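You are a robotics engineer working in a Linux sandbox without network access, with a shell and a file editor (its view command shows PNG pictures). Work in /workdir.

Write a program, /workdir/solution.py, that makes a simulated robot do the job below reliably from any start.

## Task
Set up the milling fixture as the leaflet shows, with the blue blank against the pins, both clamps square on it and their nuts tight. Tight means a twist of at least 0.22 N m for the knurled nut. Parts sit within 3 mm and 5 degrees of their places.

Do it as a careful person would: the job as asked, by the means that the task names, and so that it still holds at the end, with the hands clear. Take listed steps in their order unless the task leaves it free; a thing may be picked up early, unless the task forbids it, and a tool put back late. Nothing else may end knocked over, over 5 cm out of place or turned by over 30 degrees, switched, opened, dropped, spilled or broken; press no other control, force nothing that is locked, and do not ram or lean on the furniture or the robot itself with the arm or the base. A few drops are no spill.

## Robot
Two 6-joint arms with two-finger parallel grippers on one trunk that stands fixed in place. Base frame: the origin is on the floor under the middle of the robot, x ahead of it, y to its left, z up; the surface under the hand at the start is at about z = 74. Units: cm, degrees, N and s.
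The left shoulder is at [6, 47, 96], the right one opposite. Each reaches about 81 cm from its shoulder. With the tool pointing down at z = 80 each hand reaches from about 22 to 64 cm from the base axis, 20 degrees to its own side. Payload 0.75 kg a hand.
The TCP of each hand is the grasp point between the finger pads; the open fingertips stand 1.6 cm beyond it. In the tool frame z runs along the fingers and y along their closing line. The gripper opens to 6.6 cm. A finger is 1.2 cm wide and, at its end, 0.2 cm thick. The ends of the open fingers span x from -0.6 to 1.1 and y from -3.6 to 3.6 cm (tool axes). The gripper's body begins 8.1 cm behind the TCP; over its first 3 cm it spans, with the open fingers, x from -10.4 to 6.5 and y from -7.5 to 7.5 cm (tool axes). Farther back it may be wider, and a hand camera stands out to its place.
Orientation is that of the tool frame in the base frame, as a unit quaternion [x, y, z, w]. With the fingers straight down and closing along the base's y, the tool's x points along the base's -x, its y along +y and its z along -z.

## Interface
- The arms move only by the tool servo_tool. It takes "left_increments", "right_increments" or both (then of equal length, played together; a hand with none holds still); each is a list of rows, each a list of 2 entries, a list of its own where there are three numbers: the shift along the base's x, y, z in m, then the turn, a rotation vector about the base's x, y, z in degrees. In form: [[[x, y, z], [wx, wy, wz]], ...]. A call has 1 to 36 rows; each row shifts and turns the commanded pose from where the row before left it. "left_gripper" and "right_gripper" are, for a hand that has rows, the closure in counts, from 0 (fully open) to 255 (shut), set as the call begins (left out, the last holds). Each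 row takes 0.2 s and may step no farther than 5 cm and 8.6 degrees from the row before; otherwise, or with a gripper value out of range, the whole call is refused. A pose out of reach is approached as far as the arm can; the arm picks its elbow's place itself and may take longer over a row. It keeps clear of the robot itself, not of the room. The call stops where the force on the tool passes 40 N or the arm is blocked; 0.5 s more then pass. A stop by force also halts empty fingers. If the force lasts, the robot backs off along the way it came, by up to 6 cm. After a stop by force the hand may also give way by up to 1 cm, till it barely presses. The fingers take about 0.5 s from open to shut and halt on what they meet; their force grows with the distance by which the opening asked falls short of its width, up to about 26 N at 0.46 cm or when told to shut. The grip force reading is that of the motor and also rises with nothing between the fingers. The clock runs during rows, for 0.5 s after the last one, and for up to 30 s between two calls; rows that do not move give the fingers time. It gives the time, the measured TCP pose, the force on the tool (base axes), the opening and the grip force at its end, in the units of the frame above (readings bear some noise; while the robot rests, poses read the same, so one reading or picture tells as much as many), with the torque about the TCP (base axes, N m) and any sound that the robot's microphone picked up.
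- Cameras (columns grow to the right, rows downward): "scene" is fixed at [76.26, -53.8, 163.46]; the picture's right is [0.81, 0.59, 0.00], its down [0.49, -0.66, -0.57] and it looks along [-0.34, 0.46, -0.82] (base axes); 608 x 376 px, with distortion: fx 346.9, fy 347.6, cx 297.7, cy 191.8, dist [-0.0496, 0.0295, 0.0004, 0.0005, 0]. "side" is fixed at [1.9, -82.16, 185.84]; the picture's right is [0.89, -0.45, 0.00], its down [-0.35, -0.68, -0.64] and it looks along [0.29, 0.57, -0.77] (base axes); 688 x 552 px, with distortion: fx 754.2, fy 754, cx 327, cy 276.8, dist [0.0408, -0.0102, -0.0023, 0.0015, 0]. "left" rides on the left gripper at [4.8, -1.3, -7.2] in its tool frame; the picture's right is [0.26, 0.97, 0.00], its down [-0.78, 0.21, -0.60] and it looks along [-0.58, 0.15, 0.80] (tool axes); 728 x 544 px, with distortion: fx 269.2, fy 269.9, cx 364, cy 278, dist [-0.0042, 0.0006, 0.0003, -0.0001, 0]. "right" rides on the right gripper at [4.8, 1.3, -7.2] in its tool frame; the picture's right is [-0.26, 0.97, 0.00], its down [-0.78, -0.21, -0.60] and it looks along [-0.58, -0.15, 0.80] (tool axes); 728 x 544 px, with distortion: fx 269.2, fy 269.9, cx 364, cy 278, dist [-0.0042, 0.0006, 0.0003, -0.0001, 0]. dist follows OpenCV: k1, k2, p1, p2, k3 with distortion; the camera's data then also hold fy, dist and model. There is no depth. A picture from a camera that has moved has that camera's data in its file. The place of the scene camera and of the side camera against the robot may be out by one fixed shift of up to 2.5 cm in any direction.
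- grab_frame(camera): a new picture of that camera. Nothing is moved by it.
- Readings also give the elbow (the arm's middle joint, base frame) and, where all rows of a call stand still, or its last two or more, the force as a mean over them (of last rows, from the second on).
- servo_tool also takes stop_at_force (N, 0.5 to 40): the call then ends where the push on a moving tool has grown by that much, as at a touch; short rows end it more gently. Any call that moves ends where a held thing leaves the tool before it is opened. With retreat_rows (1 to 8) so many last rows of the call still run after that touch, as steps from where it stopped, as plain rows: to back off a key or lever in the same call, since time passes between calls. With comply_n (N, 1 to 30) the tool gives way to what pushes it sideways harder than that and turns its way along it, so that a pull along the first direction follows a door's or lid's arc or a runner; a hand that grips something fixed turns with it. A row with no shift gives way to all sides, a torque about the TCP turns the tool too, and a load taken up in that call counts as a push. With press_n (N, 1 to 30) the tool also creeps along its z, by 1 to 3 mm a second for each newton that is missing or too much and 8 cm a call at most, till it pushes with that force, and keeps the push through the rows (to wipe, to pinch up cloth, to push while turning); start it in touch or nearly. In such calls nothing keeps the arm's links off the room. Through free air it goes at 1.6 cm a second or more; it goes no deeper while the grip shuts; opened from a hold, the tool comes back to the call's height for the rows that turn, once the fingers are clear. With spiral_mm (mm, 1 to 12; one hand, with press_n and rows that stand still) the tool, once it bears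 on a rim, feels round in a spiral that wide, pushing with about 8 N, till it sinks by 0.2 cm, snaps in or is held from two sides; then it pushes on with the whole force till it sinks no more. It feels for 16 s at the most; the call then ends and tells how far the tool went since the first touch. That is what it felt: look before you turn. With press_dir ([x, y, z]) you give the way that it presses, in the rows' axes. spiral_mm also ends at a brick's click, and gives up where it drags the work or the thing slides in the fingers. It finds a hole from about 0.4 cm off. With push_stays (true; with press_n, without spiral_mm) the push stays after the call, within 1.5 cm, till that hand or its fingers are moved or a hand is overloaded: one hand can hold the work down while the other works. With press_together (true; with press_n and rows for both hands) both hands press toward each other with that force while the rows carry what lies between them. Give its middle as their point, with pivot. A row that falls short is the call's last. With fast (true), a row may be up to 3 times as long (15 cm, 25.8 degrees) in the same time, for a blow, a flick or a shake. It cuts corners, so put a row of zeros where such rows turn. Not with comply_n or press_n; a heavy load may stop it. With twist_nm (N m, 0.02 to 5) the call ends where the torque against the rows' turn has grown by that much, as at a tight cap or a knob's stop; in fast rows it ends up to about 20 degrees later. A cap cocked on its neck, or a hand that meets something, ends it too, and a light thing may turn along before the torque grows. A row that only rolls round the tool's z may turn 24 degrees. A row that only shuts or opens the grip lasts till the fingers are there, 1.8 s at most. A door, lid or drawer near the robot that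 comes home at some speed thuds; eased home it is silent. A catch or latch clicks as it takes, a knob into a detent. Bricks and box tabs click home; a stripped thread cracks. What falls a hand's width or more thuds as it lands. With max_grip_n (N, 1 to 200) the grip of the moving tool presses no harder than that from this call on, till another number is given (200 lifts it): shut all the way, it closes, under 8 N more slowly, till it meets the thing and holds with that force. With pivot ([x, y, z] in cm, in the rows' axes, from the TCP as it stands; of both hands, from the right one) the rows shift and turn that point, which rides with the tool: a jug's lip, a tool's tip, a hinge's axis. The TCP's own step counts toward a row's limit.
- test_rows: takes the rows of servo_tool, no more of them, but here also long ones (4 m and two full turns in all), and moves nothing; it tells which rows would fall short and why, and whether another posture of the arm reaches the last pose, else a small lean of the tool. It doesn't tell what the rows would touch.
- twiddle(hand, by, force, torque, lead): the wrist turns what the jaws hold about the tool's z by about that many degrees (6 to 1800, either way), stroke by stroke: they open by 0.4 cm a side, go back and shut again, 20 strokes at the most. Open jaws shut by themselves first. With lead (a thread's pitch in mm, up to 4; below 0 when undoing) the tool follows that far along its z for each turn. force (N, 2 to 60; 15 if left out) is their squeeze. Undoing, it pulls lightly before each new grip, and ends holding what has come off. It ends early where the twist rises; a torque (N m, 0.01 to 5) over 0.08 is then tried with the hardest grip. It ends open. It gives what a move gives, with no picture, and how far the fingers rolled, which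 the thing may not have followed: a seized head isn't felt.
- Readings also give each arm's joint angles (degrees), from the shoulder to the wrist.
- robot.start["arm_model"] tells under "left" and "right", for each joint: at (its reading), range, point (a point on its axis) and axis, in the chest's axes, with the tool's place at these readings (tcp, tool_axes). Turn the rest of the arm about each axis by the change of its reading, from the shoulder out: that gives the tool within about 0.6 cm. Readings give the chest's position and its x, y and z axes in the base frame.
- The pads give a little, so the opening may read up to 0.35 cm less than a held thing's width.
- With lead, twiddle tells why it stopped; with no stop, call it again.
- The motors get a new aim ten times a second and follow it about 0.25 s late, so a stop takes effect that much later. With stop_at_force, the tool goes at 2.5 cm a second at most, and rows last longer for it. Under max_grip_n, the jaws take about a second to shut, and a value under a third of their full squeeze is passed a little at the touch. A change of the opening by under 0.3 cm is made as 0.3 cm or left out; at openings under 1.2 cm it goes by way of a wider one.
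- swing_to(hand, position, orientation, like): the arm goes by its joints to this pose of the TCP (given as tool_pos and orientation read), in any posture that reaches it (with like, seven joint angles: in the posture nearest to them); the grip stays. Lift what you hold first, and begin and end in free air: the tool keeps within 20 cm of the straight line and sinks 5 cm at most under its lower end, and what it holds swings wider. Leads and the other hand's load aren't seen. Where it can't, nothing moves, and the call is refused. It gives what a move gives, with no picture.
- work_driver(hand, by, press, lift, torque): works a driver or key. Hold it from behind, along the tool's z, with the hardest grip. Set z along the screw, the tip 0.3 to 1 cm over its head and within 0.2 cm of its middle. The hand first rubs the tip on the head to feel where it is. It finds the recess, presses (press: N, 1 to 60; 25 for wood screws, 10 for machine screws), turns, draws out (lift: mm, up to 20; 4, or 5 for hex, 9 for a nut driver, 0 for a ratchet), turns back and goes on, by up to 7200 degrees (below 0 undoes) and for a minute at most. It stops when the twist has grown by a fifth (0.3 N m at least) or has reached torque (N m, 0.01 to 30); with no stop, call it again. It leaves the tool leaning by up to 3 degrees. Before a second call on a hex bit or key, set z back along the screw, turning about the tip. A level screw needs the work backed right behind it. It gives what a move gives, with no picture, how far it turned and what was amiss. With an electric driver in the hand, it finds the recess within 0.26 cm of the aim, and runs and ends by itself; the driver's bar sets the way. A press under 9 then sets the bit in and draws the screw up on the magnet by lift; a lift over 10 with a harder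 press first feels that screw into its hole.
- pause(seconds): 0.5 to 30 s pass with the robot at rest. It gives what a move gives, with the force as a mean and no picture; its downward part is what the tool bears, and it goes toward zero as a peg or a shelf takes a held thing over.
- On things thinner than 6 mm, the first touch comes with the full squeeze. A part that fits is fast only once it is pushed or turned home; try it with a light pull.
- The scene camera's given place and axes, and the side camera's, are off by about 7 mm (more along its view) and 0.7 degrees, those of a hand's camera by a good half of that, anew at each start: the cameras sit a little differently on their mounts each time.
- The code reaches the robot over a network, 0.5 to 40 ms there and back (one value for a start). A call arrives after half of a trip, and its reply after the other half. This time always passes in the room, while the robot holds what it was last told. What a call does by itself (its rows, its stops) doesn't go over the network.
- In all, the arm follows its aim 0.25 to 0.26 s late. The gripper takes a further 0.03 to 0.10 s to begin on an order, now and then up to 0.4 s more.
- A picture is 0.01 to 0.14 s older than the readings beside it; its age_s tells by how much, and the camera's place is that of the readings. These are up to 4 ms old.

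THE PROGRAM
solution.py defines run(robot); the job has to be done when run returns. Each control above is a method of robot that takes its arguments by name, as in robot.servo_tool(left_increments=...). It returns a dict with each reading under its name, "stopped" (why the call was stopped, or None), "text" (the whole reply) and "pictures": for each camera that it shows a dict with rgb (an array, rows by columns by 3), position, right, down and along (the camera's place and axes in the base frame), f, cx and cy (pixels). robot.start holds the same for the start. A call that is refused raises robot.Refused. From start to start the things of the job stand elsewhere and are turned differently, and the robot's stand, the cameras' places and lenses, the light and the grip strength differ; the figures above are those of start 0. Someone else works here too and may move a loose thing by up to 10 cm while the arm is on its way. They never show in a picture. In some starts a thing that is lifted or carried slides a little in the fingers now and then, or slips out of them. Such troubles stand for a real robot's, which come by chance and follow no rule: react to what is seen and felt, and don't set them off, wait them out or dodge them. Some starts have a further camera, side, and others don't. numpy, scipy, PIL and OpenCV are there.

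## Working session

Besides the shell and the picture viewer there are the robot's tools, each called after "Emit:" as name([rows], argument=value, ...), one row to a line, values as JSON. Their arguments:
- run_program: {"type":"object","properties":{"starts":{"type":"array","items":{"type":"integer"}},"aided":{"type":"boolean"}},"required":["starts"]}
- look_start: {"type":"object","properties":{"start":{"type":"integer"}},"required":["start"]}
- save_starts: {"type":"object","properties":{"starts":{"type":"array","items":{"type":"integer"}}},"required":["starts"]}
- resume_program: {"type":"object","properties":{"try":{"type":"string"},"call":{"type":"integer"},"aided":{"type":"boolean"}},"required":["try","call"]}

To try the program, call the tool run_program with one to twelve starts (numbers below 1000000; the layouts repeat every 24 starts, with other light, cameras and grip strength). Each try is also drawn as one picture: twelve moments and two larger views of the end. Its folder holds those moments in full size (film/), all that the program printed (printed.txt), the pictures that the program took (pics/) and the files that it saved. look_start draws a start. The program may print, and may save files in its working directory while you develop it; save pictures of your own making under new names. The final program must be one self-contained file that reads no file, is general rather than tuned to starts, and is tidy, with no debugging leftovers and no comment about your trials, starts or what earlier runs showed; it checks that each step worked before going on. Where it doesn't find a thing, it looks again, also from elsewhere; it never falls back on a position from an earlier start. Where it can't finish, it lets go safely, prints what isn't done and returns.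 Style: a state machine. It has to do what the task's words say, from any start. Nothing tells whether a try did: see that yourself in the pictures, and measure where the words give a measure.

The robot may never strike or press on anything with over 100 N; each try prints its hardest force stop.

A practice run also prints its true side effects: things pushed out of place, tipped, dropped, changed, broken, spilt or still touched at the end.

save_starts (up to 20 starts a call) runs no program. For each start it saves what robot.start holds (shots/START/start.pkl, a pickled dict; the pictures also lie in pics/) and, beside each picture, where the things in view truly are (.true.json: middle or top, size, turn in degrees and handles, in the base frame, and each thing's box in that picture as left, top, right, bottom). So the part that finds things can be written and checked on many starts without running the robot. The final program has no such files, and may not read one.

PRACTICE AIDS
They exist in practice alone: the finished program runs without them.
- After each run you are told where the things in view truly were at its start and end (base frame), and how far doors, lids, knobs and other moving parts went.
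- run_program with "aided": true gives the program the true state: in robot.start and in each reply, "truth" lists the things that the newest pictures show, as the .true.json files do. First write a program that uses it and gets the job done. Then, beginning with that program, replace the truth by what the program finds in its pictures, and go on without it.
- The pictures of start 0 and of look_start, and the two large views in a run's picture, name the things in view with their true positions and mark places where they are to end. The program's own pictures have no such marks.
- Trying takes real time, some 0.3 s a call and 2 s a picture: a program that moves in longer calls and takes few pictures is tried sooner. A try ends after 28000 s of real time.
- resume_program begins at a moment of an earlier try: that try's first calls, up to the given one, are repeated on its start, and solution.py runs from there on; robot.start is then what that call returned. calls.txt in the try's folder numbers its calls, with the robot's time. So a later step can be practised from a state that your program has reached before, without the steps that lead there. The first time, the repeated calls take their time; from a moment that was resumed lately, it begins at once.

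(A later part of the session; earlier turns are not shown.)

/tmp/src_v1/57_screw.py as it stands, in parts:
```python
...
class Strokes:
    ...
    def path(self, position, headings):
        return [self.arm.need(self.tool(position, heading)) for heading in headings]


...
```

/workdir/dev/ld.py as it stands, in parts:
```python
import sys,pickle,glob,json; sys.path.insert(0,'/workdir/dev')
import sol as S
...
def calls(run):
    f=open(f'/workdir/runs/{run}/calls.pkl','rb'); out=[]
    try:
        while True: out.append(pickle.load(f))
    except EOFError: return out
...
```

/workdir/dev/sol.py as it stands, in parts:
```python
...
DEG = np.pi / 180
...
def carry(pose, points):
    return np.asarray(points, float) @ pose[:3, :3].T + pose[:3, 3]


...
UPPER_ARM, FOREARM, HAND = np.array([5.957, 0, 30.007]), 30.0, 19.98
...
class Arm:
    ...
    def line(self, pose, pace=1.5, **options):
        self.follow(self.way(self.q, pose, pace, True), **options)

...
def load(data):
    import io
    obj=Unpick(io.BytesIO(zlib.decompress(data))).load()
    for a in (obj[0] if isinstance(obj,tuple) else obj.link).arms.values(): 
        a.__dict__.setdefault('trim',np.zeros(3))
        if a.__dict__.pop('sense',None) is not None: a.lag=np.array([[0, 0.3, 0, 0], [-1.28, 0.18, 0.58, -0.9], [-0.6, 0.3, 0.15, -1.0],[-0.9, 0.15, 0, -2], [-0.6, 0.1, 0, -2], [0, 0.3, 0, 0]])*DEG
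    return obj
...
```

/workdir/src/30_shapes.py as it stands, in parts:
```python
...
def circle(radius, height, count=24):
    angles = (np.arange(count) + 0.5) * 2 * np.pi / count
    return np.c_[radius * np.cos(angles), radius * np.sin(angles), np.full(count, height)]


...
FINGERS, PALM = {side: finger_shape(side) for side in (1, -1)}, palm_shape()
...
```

Emit:
resume_program(try="023_start27", call=1)

```text
start 27: the program ran to its end; ended at 12 s after 264 calls; force stops 0; side effects: none; picture: runs/025_start27/film.png
truly, at the start (base frame, cm): rest button middle [54.5, 31.4, 75.3], turned -118.0 degrees; rest button middle [28.9, 3.8, 75.3], turned -70.0 degrees; rest button middle [32.6, 12.1, 75.3], turned 59.0 degrees; locating pin middle [53.6, 44.8, 75.8], turned 129.0 degrees; locating pin middle [41.5, 38.0, 76.6], turned -105.0 degrees; locating pin middle [29.9, 37.1, 74.7], turned -106.0 degrees; heel post middle [31.6, 23.8, 75.9], turned -135.0 degrees; heel post middle [56.0, 21.1, 75.9], turned -37.0 degrees; blued blank middle [59.9, -21.4, 74.6], turned -162.0 degrees; strap clamp middle [50.9, -7.6, 74.6], turned -86.0 degrees; thick washer middle [35.5, -17.6, 75.9], turned -104.0 degrees; strap clamp middle [45.0, -14.1, 74.6], turned -111.0 degrees; thick washer middle [34.1, -23.5, 75.9], turned -104.0 degrees; knurled nut middle [46.2, -24.9, 74.8], turned 75.0 degrees; knurled nut middle [42.6, -34.6, 74.8], turned -151.0 degrees; pin stand middle [41.5, 38.0, 75.1], turned -105.0 degrees
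truly, at the end (base frame, cm): rest button middle [54.5, 31.4, 75.3], turned -118.0 degrees; rest button middle [28.9, 3.8, 75.3], turned -70.0 degrees; rest button middle [32.6, 12.1, 75.3], turned 59.0 degrees; locating pin middle [53.6, 44.8, 75.8], turned 129.0 degrees; locating pin middle [41.5, 38.0, 76.6], turned -105.0 degrees; locating pin middle [29.9, 37.1, 74.7], turned -106.0 degrees; heel post middle [31.6, 23.8, 75.9], turned -135.0 degrees; heel post middle [56.0, 21.1, 75.9], turned -37.0 degrees; blued blank middle [59.9, -21.4, 74.6], turned -162.0 degrees; strap clamp middle [50.9, -7.6, 74.6], turned -86.0 degrees; thick washer middle [35.5, -17.6, 75.9], turned -104.0 degrees; strap clamp middle [45.0, -14.1, 74.6], turned -111.0 degrees; thick washer middle [34.1, -23.5, 75.9], turned -104.0 degrees; knurled nut middle [46.2, -24.9, 74.8], turned 75.0 degrees; knurled nut middle [42.6, -34.6, 74.8], turned -151.0 degrees; pin stand middle [41.5, 38.0, 75.1], turned -105.0 degrees
['stopped', 'text', 'left hand would fall short', 'pictures']
```

```bash
cd /workdir; cat > dev/t30.py <<'E'
import sys,re; sys.path.insert(0,'/workdir/dev')
from ld import *
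out=pickle.load(open('/workdir/runs/025_start27/body.pkl','rb'))
print(collections.Counter(re.sub(r'[-\d.]+','N',t)[:200] for T,q,t in out).most_common(8))
R=[]
for T,q,t in out:
    w=T[:3,3]-HAND*T[:3,2]; R.append((*w,'body' in t,np.arccos(-T[2,2])/DEG,np.hypot(*w[:2]),*T[:3,3]))
R=np.array(R)
print(R[R[:,3]>0][np.argsort(R[R[:,3]>0][:,0])].round(0).astype(int).tolist())
ok=R[R[:,3]==0]; ok=ok[(ok[:,0]<16)&(np.abs(ok[:,1])<22)]; print(ok[np.argsort(ok[:,0])][:,[0,1,2,4]].round(0).astype(int).tolist())
E
python3 dev/t30.py
```

```text
[('every row is in reach', 152), ("left hand would fall short: row N (row N: the arm would meet the robot's body; short by N cm and N degrees; no clear posture reaches the last pose from here; it does with the tool turned by [N, N, N] ", 58), ("left hand would fall short: row N, N (row N: the arm would meet the robot's body; short by N cm and N degrees; no clear posture reaches the last pose from here)", 22), ("left hand would fall short: row N (row N: the arm would meet the robot's body; short by N cm and N degrees; no clear posture reaches the last pose from here)", 20), ("left hand would fall short: row N, N (row N: the arm would meet the robot's body; short by N cm and N degrees; no clear posture reaches the last pose from here; it does with the tool turned by [N, N, ", 6), ("left hand would fall short: row N, N, N (row N: the arm would meet the robot's body; short by N cm and N degrees; no clear posture reaches the last pose from here)", 2)]
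[[6, 5, 91, 1, 50, 8, 21, 3, 78], [7, 1, 93, 1, 48, 7, 20, -5, 80], [7, 23, 94, 1, 49, 24, 22, 22, 81], [7, 15, 92, 1, 41, 17, 20, 16, 77], [8, 35, 104, 1, 48, 35, 21, 42, 90], [8, 22, 92, 1, 46, 23, 22, 24, 78], [8, 0, 92, 1, 47, 8, 22, 4, 78], [8, -5, 91, 1, 47, 10, 21, 2, 77], [10, -2, 92, 1, 50, 10, 21, 8, 79], [10, 31, 96, 1, 40, 32, 22, 34, 80], [10, 31, 96, 1, 31, 33, 20, 34, 79], [10, 5, 91, 1, 45, 11, 24, 3, 77], [10, 19, 94, 1, 37, 22, 22, 22, 78], [10, 3, 97, 1, 38, 11, 21, 9, 81], [11, -1, 93, 1, 33, 11, 21, 2, 76], [11, 18, 95, 1, 35, 21, 21, 23, 79], [11, -8, 96, 1, 31, 13, 21, -9, 79], [11, 16, 96, 1, 40, 19, 21, 24, 80], [11, -2, 96, 1, 39, 11, 21, 5, 81], [12, 23, 94, 1, 33, 26, 23, 24, 77], [12, 17, 95, 1, 42, 21, 23, 10, 81], [12, 19, 91, 1, 44, 23, 26, 21, 77], [13, 29, 96, 1, 41, 31, 25, 32, 81], [13, -1, 97, 1, 25, 13, 21, -1, 79], [13, 14, 96, 1, 31, 19, 24, 15, 78], [14, -9, 94, 1, 35, 17, 23, -3, 78], [14, 14, 93, 1, 42, 20, 23, 4, 78], [14, 22, 96, 1, 38, 26, 26, 21, 80], [14, 12, 95, 1, 45, 19, 23, 24, 81], [14, 16, 98, 1, 24, 22, 21, 11, 80], [14, 16, 96, 1, 40, 22, 21, 27, 81], [15, 7, 97, 1, 20, 16, 21, 4, 78], [15, -2, 98, 1, 31, 15, 21, -10, 81], [15, 31, 101, 1, 43, 34, 21, 43, 87], [15, 35, 95, 1, 22, 38, 22, 34, 76], [15, -4, 90, 1, 44, 16, 22, 7, 76], [15, 22, 92, 1, 38, 27, 27, 24, 76], [15, 9, 96, 1, 31, 18, 25, 12, 79], [15, 63, 97, 1, 39, 65, 24, 54, 81], [15, 10, 98, 1, 37, 19, 23, 1, 82], [16, 16, 92, 1, 37, 23, 23, 26, 76], [16, -3, 97, 1, 34, 16, 23, 6, 81], [16, 2, 101, 1, 21, 16, 20, 8, 82], [16, 24, 97, 1, 29, 29, 20, 33, 80], [17, 15, 96, 1, 24, 23, 24, 18, 78], [17, 4, 99, 1, 18, 17, 23, 6, 81], [17, -4, 98, 1, 25, 17, 22, 3, 80], [17, 3, 98, 1, 18, 17, 22, 0, 79], [17, -5, 96, 1, 21, 18, 21, 1, 78], [17, 10, 91, 1, 39, 19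, 27, 17, 76], [17, 25, 100, 1, 13, 30, 20, 22, 81], [17, 22, 97, 1, 24, 28, 21, 29, 79], [18, -2, 90, 1, 47, 18, 24, 11, 77], [18, 25, 96, 1, 32, 31, 26, 18, 79], [18, -6, 93, 1, 48, 19, 21, 8, 80], [18, 31, 99, 1, 40, 36, 22, 43, 84], [18, 1, 99, 1, 29, 18, 20, -8, 81], [18, 55, 98, 1, 12, 58, 22, 54, 78], [18, 26, 93, 1, 33, 31, 25, 34, 77], [18, -4, 95, 1, 9, 19, 21, -3, 76], [18, 25, 97, 1, 49, 31, 22, 40, 84], [19, 0, 96, 1, 15, 19, 23, 2, 76], [19, 5, 102, 1, 27, 19, 20, 14, 84], [19, 1, 92, 1, 36, 19, 27, -7, 76], [19, 19, 96, 1, 19, 27, 23, 14, 77], [19, 34, 95, 1, 13, 39, 23, 35, 76], [19, 60, 94, 1, 23, 63, 23, 53, 76], [19, 26, 100, 1, 13, 32, 22, 23, 80], [19, 6, 99, 1, 8, 20, 20, 8, 79], [19, 8, 97, 1, 22, 21, 22, 1, 79], [19, 24, 97, 1, 32, 30, 23, 33, 80], [19, 18, 89, 1, 49, 26, 28, 30, 76], [19, 7, 100, 1, 24, 20, 23, 14, 81], [19, 13, 97, 1, 6, 23, 21, 15, 78], [19, 43, 96, 1, 38, 47, 22, 55, 80], [19, 25, 96, 1, 36, 32, 25, 36, 79], [20, 15, 94, 1, 25, 25, 22, 23, 76], [20, 1, 94, 1, 39, 20, 21, 14, 78], [20, 34, 99, 1, 30, 40, 21, 25, 82], [20, 24, 94, 1, 40, 31, 25, 35, 79], [20, -9, 98, 1, 20, 22, 21, -16, 79], [20, 21, 97, 1, 10, 29, 22, 19, 78], [20, -4, 101, 1, 12, 20, 22, 0, 81], [20, 44, 99, 1, 18, 49, 22, 50, 80], [20, 36, 99, 1, 20, 41, 23, 42, 80], [20, 21, 96, 1, 24, 29, 23, 28, 77], [20, -6, 98, 1, 16, 21, 21, -11, 79], [20, 22, 97, 1, 18, 29, 22, 27, 78], [20, 39, 98, 1, 1, 44, 20, 39, 78], [20, 4, 96, 1, 15, 20, 23, 8, 77], [20, 51, 102, 1, 12, 55, 22, 55, 83], [20, 27, 104, 1, 10, 34, 20, 24, 84], [20, 43, 97, 1, 18, 47, 22, 37, 78], [20, 21, 98, 1, 4, 29, 22, 20, 78], [20, 14, 92, 1, 47, 25, 27, 27, 78], [20, 53, 98, 1, 34, 57, 24, 43, 81], [20, 26, 98, 1, 1, 33, 20, 27, 78], [20, 21, 95, 1, 23, 30, 24, 28, 76], [21, 6, 98, 1, 20, 22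, 24, 12, 80], [21, 53, 97, 1, 17, 57, 21, 48, 78], [21, -8, 91, 1, 49, 22, 25, 6, 78], [21, 9, 99, 1, 12, 23, 23, 6, 80], [21, -4, 97, 1, 2, 21, 21, -5, 77], [21, 32, 100, 1, 12, 38, 23, 35, 81], [21, 16, 97, 1, 13, 27, 22, 21, 78], [21, 34, 96, 1, 1, 40, 21, 34, 76], [21, 42, 97, 1, 1, 47, 21, 42, 77], [21, 26, 101, 1, 16, 34, 22, 21, 82]]
[[9, -2, 105, 48], [10, -6, 99, 43], [10, 10, 104, 32], [10, 8, 99, 38], [10, 20, 108, 31], [10, 10, 108, 36], [12, 3, 108, 41], [13, 8, 99, 32], [13, 9, 106, 49], [14, -3, 104, 48], [14, 6, 107, 37], [14, 0, 98, 25], [14, 18, 96, 46], [15, 9, 105, 21], [15, 0, 108, 37], [15, 17, 99, 28], [16, 20, 98, 33], [16, 15, 111, 30], [16, -8, 98, 33]]
```

```bash
cd /workdir; grep -n "PALM" -A3 src/30_shapes.py | head -20; cat > dev/t30.py <<'E'
import sys,re; sys.path.insert(0,'/workdir/dev')
from ld import *
out=pickle.load(open('/workdir/runs/025_start27/body.pkl','rb'))
b=np.array(['body' in t for T,q,t in out]); Ts=np.array([T for T,q,t in out])
res=[]
for back in (0,4,8,10,12,14,17,20):
  for sx in (-3,0,3):
    P=np.array([carry(T,[sx,0,-back]) for T in Ts])
    for ang in range(0,91,5):
        v=P[:,0]*np.cos(ang*DEG)+P[:,2]*np.sin(ang*DEG)
        th=v[b].max(); res.append(((v[~b]<=th).sum(),back,sx,ang,round(th,1)))
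print(sorted(res)[:6],(~b).sum())
im=np.full((500,900,3),255,np.uint8)
for k,back in enumerate((0,8,20)):
  for T,x in zip(Ts,b):
    p=carry(T,[0,0,-back]); cv2.circle(im,(int(k*300+p[0]*8),int((115-p[2])*12)),3,(0,0,255) if x else (0,160,0),-1)
for k in range(3):
  for x in (10,20,30): cv2.line(im,(k*300+x*8,0),(k*300+x*8,500),(200,200,200))
for z in (80,90,100,110): cv2.line(im,(0,(115-z)*12),(900,(115-z)*12),(200,200,200))
cv2.imwrite('/tmp/m.png',np.vstack([im,cv2.resize(cv2.imread('/workdir/start0/pics/000_scene.png'),(900,556))]))
E
python3 dev/t30.py
```

```text
167:FINGERS, PALM = {side: finger_shape(side) for side in (1, -1)}, palm_shape()
168-
169-
170-def fingers_at(tool, opening):
[(np.int64(12), 8, -3, 30, np.float64(65.2)), (np.int64(17), 8, -3, 25, np.float64(59.4)), (np.int64(17), 8, -3, 35, np.float64(70.8)), (np.int64(21), 4, 0, 30, np.float64(62.5)), (np.int64(21), 10, -3, 25, np.float64(59.8)), (np.int64(24), 8, -3, 40, np.float64(76.1))] 152
```

View /tmp/m.png

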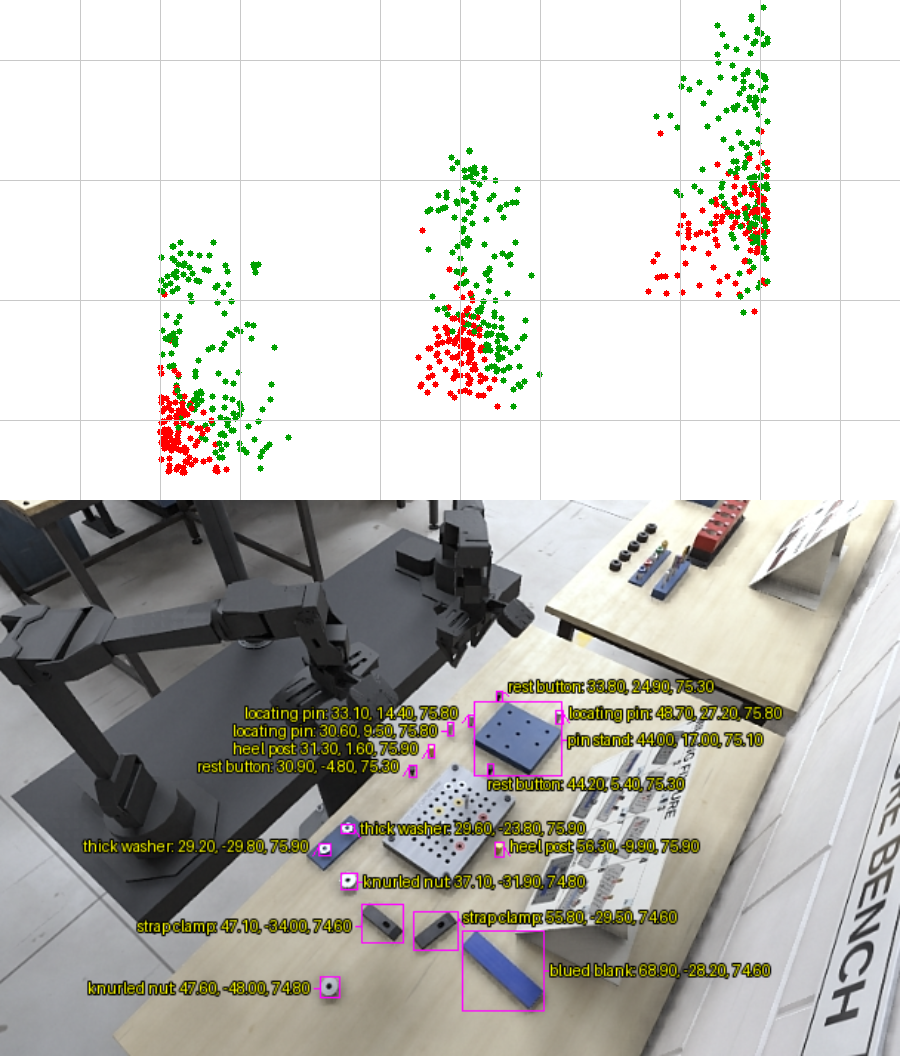

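```bash
cd /workdir; sed -n '/^def palm_shape/,/^FINGERS/p' src/30_shapes.py; cat > dev/t30.py <<'E'
import sys,re; sys.path.insert(0,'/workdir/dev')
from ld import *
out=pickle.load(open('/workdir/runs/025_start27/body.pkl','rb'))
b=np.array(['body' in t for T,q,t in out]); Ts=np.array([T for T,q,t in out])
res=[]
for name,pts in (('palm',PALM.corners),('palm+wrist',np.vstack([PALM.corners,circle(3,-14,8),circle(3,-20,8)])),('axis',[[0,0,-z] for z in range(0,21,2)]),('axis4',[[0,0,-z] for z in range(4,21,2)]),('axis8',[[0,0,-z] for z in range(8,21,2)])):
  P=np.array([carry(T,pts) for T in Ts]); res=[]
  for X in np.arange(8,22,1.):
    for Z in np.arange(76,92,1.):
        d=np.stack([P[...,0]-X,P[...,2]-Z],-1); v=(np.linalg.norm(np.maximum(d,0),axis=-1)+np.minimum(d.max(-1),0)).min(1)
        th=np.sort(v[b])[-2]; res.append((int((v[~b]<=th).sum()),int(X),int(Z),float(round(th,1)),float(round(v[b].max(),1))))
  print(name,sorted(res)[:5])
E
python3 dev/t30.py
```

```text
def palm_shape():
    """The gripper behind its fingers: rail, camera, bracket and motor."""
    shape = Shape().solid(box((-3, 3.5), (-7.5, 7.5), (-11, -7.3))).solid(box((3.5, 6.8), (-3, 3), (-11, -6.3)))
    return shape.solid(box((-10.4, 0), (-3, 3), (-15, -9))).solid(box((-4.5, 5), (-4.5, 4.5), (-24, -11)))


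SHAPES = {
    "button": peg_shape(2.6, 0.03),
    "pin": peg_shape(3.6, 0.2),
    "post": peg_shape(3.8, 0.03),
    "blank": Shape(0.4).block((-1.9, 1.9), (-7.5, 7.5), (0, 1.2)),
    "clamp": clamp_shape(),
    "washer": Shape().barrel(1.1, 0, 0.4).rim(1.1, 0.38).rim(1.1, 0.02).rim(0.44, 0.38),
    "nut": Shape(0.25).barrel(1.5, 0.5, 1.65).barrel(0.9, 0, 0.5).rim(1.5, 1.65).rim(1.5, 0.5).rim(0.42, 1.7),
    "stud": Shape().barrel(0.39, 0, 4.85).rim(0.39, 4.85),
    "stand": Shape(0.7).block((-7, 7), (-7.5, 7.5), (0, 2.2)),
    "board": board_shape(),
    "plate": plate_shape(),
    "leaflet": leaflet_shape(),
}
FINGERS, PALM = {side: finger_shape(side) for side in (1, -1)}, palm_shape()
palm [(25, 9, 84, 6.6, 7.9), (26, 8, 84, 7.5, 8.4), (27, 10, 85, 5.5, 6.5), (28, 11, 85, 4.7, 6.2), (29, 8, 83, 8.0, 9.2)]
palm+wrist [(25, 9, 84, 6.6, 7.9), (26, 8, 84, 7.5, 8.4), (27, 10, 85, 5.5, 6.5), (28, 11, 85, 4.7, 6.2), (29, 8, 83, 8.0, 9.2)]
axis [(25, 21, 84, 2.7, 6.5), (26, 15, 78, 10.7, 13.6), (26, 16, 79, 9.4, 12.3), (27, 14, 77, 12.1, 15.0), (27, 17, 80, 8.0, 11.1)]
axis4 [(20, 18, 85, 5.0, 8.1), (21, 16, 83, 7.7, 10.3), (21, 17, 84, 6.3, 9.2), (23, 13, 81, 11.2, 13.1), (24, 8, 77, 17.4, 19.0)]
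axis8 [(30, 8, 83, 15.2, 15.3), (30, 10, 84, 13.0, 13.1), (30, 11, 85, 11.7, 11.8), (30, 12, 85, 10.9, 11.3), (31, 8, 84, 14.8, 14.9)]
```

```bash
cd /workdir; python3 - <<'E'
import sys,glob; sys.path.insert(0,'dev')
from ld import *
for run in sorted(glob.glob('runs/02[23]_*')):
    run=run.split('/')[1]
    o=[(n,v[:90]) for name,n,kw,r in calls(run)[1:] for k,v in r.items() if 'reach' in k]
    print(run,len(o),o[:2])
    print(set(k for name,n,kw,r in calls(run)[1:] for k in r if not k.startswith(('left_','right_'))))
E
sed -n '/===== 8/,$p' runs/023_start26/log.txt | cut -c1-175
```

```text
022_start32 0 []
{'stopped', 'taken', 'pictures', 'text', 'time', "right joints allow a turn about the tool's z of", 'chest axes', 'chest position', "left joints allow a turn about the tool's z of"}
023_start25 0 []
{'stopped', 'taken', 'the left tool went since the first touch', 'pictures', 'text', 'time', "right joints allow a turn about the tool's z of", 'chest axes', 'chest position', "left joints allow a turn about the tool's z of", 'stopped in row 2 (left hand)'}
023_start26 0 []
{'stopped', 'taken', 'stopped in row 9 (left hand)', 'the left tool went since the first touch', 'pictures', 'text', 'time', "right joints allow a turn about the tool's z of", 'chest axes', 'chest position', "left joints allow a turn about the tool's z of", 'stopped in row 2 (left hand)'}
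023_start27 32 [(177, "row 17 (row 17: the arm would meet the robot's body; short by 1.0 cm and 0.0 degrees)"), (179, "row 7 (row 7: the arm would meet the robot's body; short by 0.9 cm and 0.0 degrees)")]
{'stopped', 'taken', 'pictures', 'left hand out of reach, approached as far as the arm can', 'text', 'time', "right joints allow a turn about the tool's z of", 'chest axes', 'chest position', "left joints allow a turn about the tool's z of"}
023_start32 0 []
{'stopped', 'taken', 'pictures', 'text', 'time', "right joints allow a turn about the tool's z of", 'chest axes', 'chest position', "left joints allow a turn about the tool's z of"}
[201 293] ===== 8 blank [58.84 -2.98 74.6 ] right cost 6.1 open 5.2/5.2 pick [58.63 -3.46 76.02] h66 l40 drop [31.7  -1.49 76.01] h112 l40 RELAY cpu 0
[203 298]  see PICK blank 0.95 [-0.5  0.2 -0.6] 0.0 trim [0. 0. 0.]
[206 302]  took [-0.6 -0.8 -0.8] w 3.77
[209 308]  held 0.85 [-0.4  0.2 -0.1] [-0.1 -0.1 -0.2] trim [0. 0. 0.] w 3.77 
[212 311]  aligned [-0.1  0.3  0.4] [ 0.   0.1 -0.1] F [ 1.8  1.3 -2.7]
[213 313]  brought [0.5 0.9 3.1] [0.1 0.1 0. ] F [-3.9 -4.7  4.8]
[216 316]  see CHECK blank 0.92 [ 0.3  1.6 -0.5] -0.0 trim [0. 0. 0.]
[216 316] ===== 8 blank [31.53 -0.84 74.54] left cost 0.0 open 5.2/4.9 pick [31.68 -1.19 75.74] h-68 l0 drop [43.24  9.48 79.39] h-90 l0  cpu 0
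[219 326]  see PICK blank 0.96 [ 0.7 -1.9  0.5] -0.0 trim [0. 0. 0.]
[221 329]  took [-0.3 -0.4  0.5] w 3.77
[224 334]  held 0.93 [-1.2  0.2 -0.4] [-0.   0.  -0.2] trim [ 0.  -0.1 -0.1] w 3.77 
[225 335]  aligned [0.2 0.6 0.7] [-0.1  0.   0.1] F [ 0.3 -0.9 -0.2]
[226 336]  brought [0.7 0.2 1.3] [-0.1 -0.2 -0. ] F [ 0.5 -0.7 -0.1]
[227 338]  brought [ 0.4 -0.2  1.4] [-0.1 -0.1  0. ] F [0.5 0.5 3. ]
[228 339]  brought [ 2.3 -3.4  1.7] [-0.7 -0.7 -0.2] F [ 8.5 -9.2 -3.9]
[232 342]  see PLACED1 blank 0.94 [-0.2  0.4  0. ] -0.2
[232 342] ===== 9 clamp [47.32 -8.67 74.63] right cost 4.3 open 3.8/3.8 pick [47.38 -8.84 75.83] h-71 l0 drop [31.5  -0.82 75.79] h90 l0 RELAY cpu 1
[235 352]  see PICK clamp 0.79 [-0.3 -0.  -1.1] -0.2 trim [0. 0. 0.]
[238 356]  took [-0.5  1.2 -0. ] w 2.37
[241 365]  held 0.79 [ 0.2  0.2 -0.4] [ 0.3 -0.7  0.2] trim [0. 0. 0.] w 2.37 
[242 366]  aligned [-0.1  0.6  0.7] [-0.1 -0.2  0.1] F [-2.7 -6.6 -0.2]
[243 368]  brought [0.1 1.3 2.8] [ 0.2 -0.   0.2] F [-0.1  0.3  6.6]
[246 371]  see CHECK clamp 0.81 [-0.   1.2 -0.2] 0.1 trim [0. 0. 0.]
[246 371] ===== 9 clamp [31.5  -0.88 74.57] left cost 0.0 open 3.8/3.5 pick [31.5  -1.46 75.77] h-90 l0 drop [48.42 14.06 80.59] h-0 l0  cpu 0
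[249 380]  see PICK clamp 0.89 [ 0.5 -0.3  0.3] -0.1 trim [0. 0. 0.]
[252 384]  took [-0.8 -0.3  0.1] w 2.37
[255 390]  held 0.76 [-1.4  0.2 -0.5] [0.1 0.  0. ] trim [ 0.  -0.1 -0.1] w 2.37 
[258 393]  aligned [ 0.8 -0.3  0.7] [-0.1  0.2  0.1] F [ 5.2 -4.  -4.4]
[259 394]  brought [ 0.   0.5 -1.9] [-0.1  0.1  0.1] F [ 0.4  0.  -1.2]
[260 394]  held 0.73 [-0.1  0.   0.1] [-0.  -0.1  0. ] trim [ 0.1  0.  -0.1] w 2.37 
[260 394]  entered [ 0.2  0.6 17.4] [-0.1 -0.   0. ] F [ 0.4  0.  -1.2]
[261 396]  brought [-1.3  0.5 -2.9] [ 0.   0.1 -0. ] F [-0.6  0.6  0.7]
[263 398]  brought [ 0.7 -0.4  1.2] [ 0.2  0.2 -0. ] F [0.1 0.6 4.7]
[266 400]  see PLACED1 clamp 0.78 [ 0.7 -0.3  0. ] -0.1
[266 400] ===== 10 clamp [ 55.11 -19.55  74.67] right cost 4.3 open 3.8/3.8 pick [ 55.2  -18.98  75.87] h81 l0 drop [34.54 -3.72 75.79] h-22 l0 RELAY cpu 1
[269 408]  see PICK clamp 0.84 [ 0.7  0.  -1.5] 0.2 trim [0. 0. 0.]
[271 411]  took [-0.9 -0.7 -0.4] w 2.37
[274 419]  held 0.82 [-0.1  0.1 -0.4] [ 0.2  0.  -0. ] trim [0. 0. 0.] w 2.37 
[275 420]  aligned [ 0.3 -0.1 -2.1] [-0.2 -0.  -0.1] F [0.7 0.5 0.1]
[276 422]  brought [-0.2 -0.8  2.7] [ 0.  -0.2  0.1] F [-1.3 -3.   8.4]
[279 425]  see CHECK clamp 0.87 [-0.6 -0.9 -0.7] 0.0 trim [0. 0. 0.]
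[279 425] ===== 10 clamp [33.94 -3.59 74.52] left cost 0.1 open 3.8/3.5 pick [34.3  -3.74 75.86] h-22 l10 drop [48.22  6.06 80.73] h-0 l10  cpu 0
[282 434]  see PICK clamp 0.87 [ 0.8 -0.7  0.8] 0.1 trim [0. 0. 0.]
[284 437]  took [ 1.  -1.2  0.5] w 2.37
[287 442]  held 0.74 [-0.5  0.2 -0.2] [ 0.  -0.1  0. ] trim [-0.2 -0.   0.3] w 2.37 
[290 444]  aligned [-1.3 -0.8  1.4] [-0.1 -0.1 -0.2] F [-6.2  4.7 -0.7]
[291 446]  brought [-0.2 -0.3 -1.7] [ 0.   0.2 -0.1] F [ 0.8 -0.7 -0.4]
[292 446]  held 0.75 [-0.   0.   0.1] [ 0.1 -0.1  0.1] trim [-0.1  0.1 -0.4] w 2.37 
[292 446]  entered [-0.  -0.1 17. ] [-0.   0.  -0.2] F [ 0.8 -0.7 -0.4]
[293 447]  brought [-0.2 -0.7 -0.8] [-0.1  0.1 -0.1] F [ 0.9 -0.8 -0.8]
[294 448]  brought [-0.2 -0.4  0.8] [-0.1 -0.1 -0.1] F [-4.5  4.1  4.2]
[297 450]  see PLACED1 clamp 0.71 [-0.6 -0.4  0. ] -0.0
[297 450] ===== 11 washer [ 31.23 -15.73  75.93] left cost 2.1 open 3.6/3.3 pick [ 30.98 -15.28  77.32] h-60 l35 drop [46.13 14.06 82.08] h-0 l35  cpu 0
[298 456]  at [-3.6 -1.  -0.4]
[299 456]  see PICK washer 0.86 [ 0.6 -0.6  0.1] 0.0 trim [0. 0. 0.]
[303 460]  took [ 0.4 -1.3  1.2] w 2.07
[306 465]  held 0.50 [-0.7  0.1 -1.9] [ 0.1 -1.5 -0.1] trim [-0.1  0.1  0.1] w 2.07 
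[307 467]  aligned [ 0.4  0.1 -0.6] [ 0.2 -0.  -0. ] F [-3.8  2.5  1.2]
[308 468]  brought [0.6 0.1 3.2] [0.3 0.  0. ] F [-3.8  1.9  6.7]
[309 483]  press [-1.1 -0.  -3.8] stopped in row 2 (left hand): it sank and bears again, or is
[310 483]  held 0.66 [-2.2  0.1  1.4] [ 0.2 15.4 -0.2] trim [-0.2 -0.1 -0.3] w 2.07 
[310 483]  entered [ 2.5 -0.3  6.8] [-0.6 13.6  0. ] F [-1.4 -0.2  0.6]
[314 486]  see PLACED1 washer 0.64 [-0.   0.2  0.4] 0.0
[314 486] ===== 12 washer [ 34.51 -20.71  76.01] right cost 2.7 open 3.6/3.3 pick [ 34.68 -21.35  77.38] h105 l40 drop [46.    5.89 82.06] h15 l40  cpu 0
[317 495]  see PICK washer 0.79 [-0.2  0.5 -1. ] 0.0 trim [0. 0. 0.]
[321 500]  took [ 0.2 -1.9  1.3] w 2.07
[324 508]  held 0.68 [-1.4  0.1  1. ] [ 0.2 -0.2 -0.1] trim [ 0.1 -0.2  0. ] w 2.07 
[327 511]  aligned [1.5 2.2 1.6] [ 0.3 -0.2 -0. ] F [ 2.6  5.7 -1.3]
[328 512]  brought [3.3 1.7 2.8] [ 0.  -0.8 -0. ] F [ 0.3 -0.3  8.2]
[329 512]  held 0.64 [ 0.   0.2 -0.9] [ 0.1 -1.1 -0.1] trim [ 0.1 -0.2  0. ] w 2.07 
[329 512]  entered [ 2.8  1.8 11. ] [ 0.1 -1.8  0. ] F [ 0.3 -0.3  8.2]
[330 514]  brought [1.9 0.5 0. ] [-0.3 -0.3  0. ] F [-4.5 -8.1  1.5]
[333 516]  see PLACED1 washer 0.60 [ 0.  -0.2 -0.2] 0.0
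[333 516] ===== 13 nut [ 61.02 -23.93  74.82] right cost 2.4 open 4.4/4.1 pick [ 60.74 -24.41  76.23] h60 l45 drop [46.36 13.58 83.13] h60 l45  cpu 0
[335 523]  see PICK nut 0.61 [ 0.7  0.3 -0.1] 0.0 trim [0. 0. 0.]
[339 528]  took [-0.8  1.3  0.6] w 2.89
[341 534]  at [ 0.3  1.5 -4.2]
[342 534]  held 0.57 [ 0.1  0.  -0.3] [ 0.1  0.6 -0.1] trim [0. 0. 0.] w 2.89 
[344 535]  aligned [ 2.  -0.4 -4.2] [-0.1 -0.1 -0. ] F [ 6.9  8.7 -2.4]
[345 536]  brought [1.3 1.3 3.9] [-0.  -0.1 -0. ] F [ -8.5 -14.2   8.9]
[346 536]  held 0.59 [ 0.5  0.  -0.8] [ 0.1  0.5 -0.1] trim [0. 0. 0.] w 2.85 
[346 536]  entered [0.8 0.5 7.6] [-0.5  0.1 -0. ] F [ -8.5 -14.2   8.9]
[347 538]  turn right 60>49 at 49 height 0.76 0.03 2.85 [-6.2 -0.3] 
[350 541]  see PLACED1 nut 0.57 [-0.  0.  7.] 0.0
[356 554]  see PLACED1 nut 0.59 [0.  0.  8.3] 0.0
[359 565]  turn left 111>-189 at -189 height 0.83 0.06 2.85 [-0.8 -0.3] 
[363 575]  see PLACED1 nut 0.58 [-0.   0.1  7.3] 0.0
[366 585]  turn left 111>-189 at -188 height 0.73 0.11 2.85 [-0.7  0.1] 
[370 595]  see PLACED1 nut 0.60 [-0.1  0.   6.2] 0.0
[373 606]  turn left 111>-189 at -189 height 0.62 0.08 2.85 [-1.3  0. ] 
[377 616]  see PLACED1 nut 0.56 [0.  0.2 5.5] 0.0
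[380 627]  turn left 111>-189 at -188 height 0.55 0.08 2.85 [ 0.3 -0.3] 
[384 637]  see PLACED1 nut 0.56 [-0.1  0.1  4. ] 0.0
[389 649]  turn left 111>-189 at -189 height 0.40 0.11 2.85 [ 0.3 -0.1] 
[393 659]  see PLACED1 nut 0.55 [-0.2  0.1  3.4] 0.0
[398 671]  turn left 111>-189 at -189 height 0.34 0.06 2.85 [ 0.1 -0.2] 
[402 680]  see PLACED1 nut 0.57 [-0.1  0.1  2.1] 0.0
[407 692]  turn left 111>-189 at -189 height 0.21 0.05 2.85 [-1.2  0.1] 
[410 699]  see PLACED1 nut 0.44 [-0.1  0.1  0.1] 0.0
[414 705]  turn left 6>-84 at -83 height 0.01 0.31 2.85 [ 1.2 -0.6] 
[419 712]  short [0.07, 0.01, 0.06] 4.14 0.0
[427 718]  short [0.1, 0.24, 0.35] 2.85 23.0
[435 726]  short [0.16, 0.3, 0.38] 2.85 23.4
[443 733]  short [0.08, 0.35, 0.35] 2.89 22.3
[451 741]  short [0.14, 0.36, 0.25] 2.92 22.7
[459 749]  short [0.37, 0.24, 0.18] 2.92 23.1
[459 749]  NOTE pulled up 0.33 [46.77 13.95 82.61] h-32 l-1 arc 307.5
[461 751] tighten -> CHECK
[462 751]  see PLACED1 nut 0.63 [-0.1 -0.1  0.4] 0.0
[462 751] ===== 14 nut [ 44.48 -31.34  74.82] right cost 0.5 open 4.4/4.1 pick [ 44.43 -31.56  76.29] h75 l30 drop [46.52  5.86 83.19] h60 l30  cpu 0
[465 759]  see PICK nut 0.69 [-0.2  0.6  0.1] 0.0 trim [0. 0. 0.]
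[469 764]  took [-0.3  1.1  1.1] w 2.92
[472 770]  held 0.57 [-0.4 -0.   0.1] [ 0.1  0.9 -0. ] trim [0.4 0.3 0. ] w 2.92 
[475 773]  aligned [-0.4  1.7 -2.1] [ 0.2  0.  -0. ] F [ 4.7  6.3 -1.5]
[476 774]  brought [0.1 3.3 5. ] [ 0.6 -0.1  0. ] F [-1.5 -1.1  4.7]
[477 774]  held 0.54 [-0.2 -0.1  0.2] [ 0.  -0.1 -0. ] trim [-0.1  0.   0.1] w 2.92 
[479 775]  held 0.58 [ 0.2  0.  -0.2] [ 0.1  0.3 -0. ] trim [-0.2 -0.1  0.3] w 2.92 
[482 778]  aligned [-0.2  0.9 -2.2] [0.  0.2 0. ] F [ 5.1  6.2 -3.1]
[483 779]  brought [1.2 1.7 4. ] [ 0.5 -0.1  0. ] F [-0.7 -1.2  7.5]
[484 779]  held 0.55 [ 0.6  0.  -0.3] [ 0.1  1.1 -0.1] trim [-0.   0.3  0.5] w 2.92 
[486 781]  held 0.59 [ 0.2  0.  -0.2] [ 0.1 -0.1 -0. ] trim [ 0.1 -0.1  0.1] w 2.92 
[488 782]  aligned [-0.8  0.2 -2. ] [-0.2  0.1  0. ] F [-1.6 -0.7 -3.7]
[489 784]  brought [1.5 1.8 5. ] [ 0.3 -0.3 -0. ] F [-2.  -1.6  7.2]
[490 784]  held 0.57 [ 1.9  0.1 -0.2] [ 0.   1.5 -0. ] trim [-0.1  0.3  0.4] w 2.85 
[490 784]  entered [0.3 0.5 8. ] [-1.1  0.4  0. ] F [-2.  -1.6  7.2]
[491 786]  turn right 62>15 at 15 height 0.80 0.11 2.85 [-4.8  0.6] 
[494 789]  see PLACED1 nut 0.60 [-0.  -0.   7.5] 0.0
[496 799]  at [-2.7 -0.8  4.2]
[500 802]  see PLACED1 nut 0.56 [-0.2 -0.   7.6] 0.0
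[505 814]  turn left 105>-195 at -195 height 0.76 0.07 2.85 [0.1 0.1] 
[509 825]  see PLACED1 nut 0.62 [-0.2 -0.1  6.7] 0.0
[514 837]  turn left 105>-195 at -195 height 0.67 0.04 2.85 [-0.3  0.4] 
[518 847]  see PLACED1 nut 0.56 [-0.2 -0.   5.7] 0.0
[523 859]  turn left 105>-195 at -195 height 0.57 0.05 2.85 [1.2 0.4] 
[527 869]  see PLACED1 nut 0.60 [-0.2 -0.1  4.4] 0.0
[532 881]  turn left 105>-195 at -195 height 0.44 0.03 2.85 [-0.8  0.2] 
[536 891]  see PLACED1 nut 0.62 [-0.2 -0.1  3.6] 0.0
[541 903]  turn left 105>-195 at -195 height 0.36 0.09 2.85 [0.6 0.2] 
[545 913]  see PLACED1 nut 0.61 [-0.2  0.   2.5] 0.0
[550 925]  turn left 105>-195 at -195 height 0.25 0.04 2.85 [-2.4  0.5] 
[553 932]  see PLACED1 nut 0.44 [-0.1 -0.1  0.9] 0.0
[557 938]  turn left -0>-90 at -90 height 0.09 0.04 2.92 [ 1.  -0.4] 
[560 942]  see PLACED1 nut 0.44 [-0.  -0.   0.7] 0.0
[564 948]  turn left -0>-90 at -90 height 0.07 0.1 2.92 [ 3.1 -0.4] 
[567 952]  see PLACED1 nut 0.43 [-0.  -0.   0.4] 0.0
[571 958]  turn left -0>-90 at -90 height 0.04 0.08 2.89 [ 4.1 -0.2] 
[574 962]  see PLACED1 nut 0.50 [-0.  -0.   0.2] 0.0
[578 969]  turn left -0>-90 at -58 height 0.02 -0.08 2.85 [ 4.5 -0.1] stopped in row 9 (left hand): the torque grew by the amount 
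[584 976]  short [0.03, 0.03, 0.05] 4.14 0.0
[591 982]  short [0.19, 0.37, 0.34] 2.92 23.0
[597 988]  short [0.28, 0.35, 0.19] 2.92 22.9
[603 994]  short [0.28, 0.23, 0.13] 2.89 22.4
[609 999]  short [0.19, 0.1, 0.11] 2.85 22.4
[616 1007]  short [0.16, 0.16, 0.33] 2.89 23.2
[616 1007]  NOTE pulled up 0.33 [46.91  5.86 82.5 ] h-38 l-0 arc 307.5
[618 1009] tighten -> CHECK
[619 1009]  see PLACED1 nut 0.63 [-0.1 -0.   0.6] 0.0
[625 1018]  see PLACED3 blank 0.78 [ 0.3 -0.4  0. ] -0.1
[625 1018]  see PLACED3 clamp 0.67 [ 0.7 -0.6  0. ] 0.8
[625 1018]  see PLACED3 clamp 0.59 [-0.7 -1.1  0. ] 0.4
[625 1018] inspect -> FINISH
[626 1022] finish -> DONE
```

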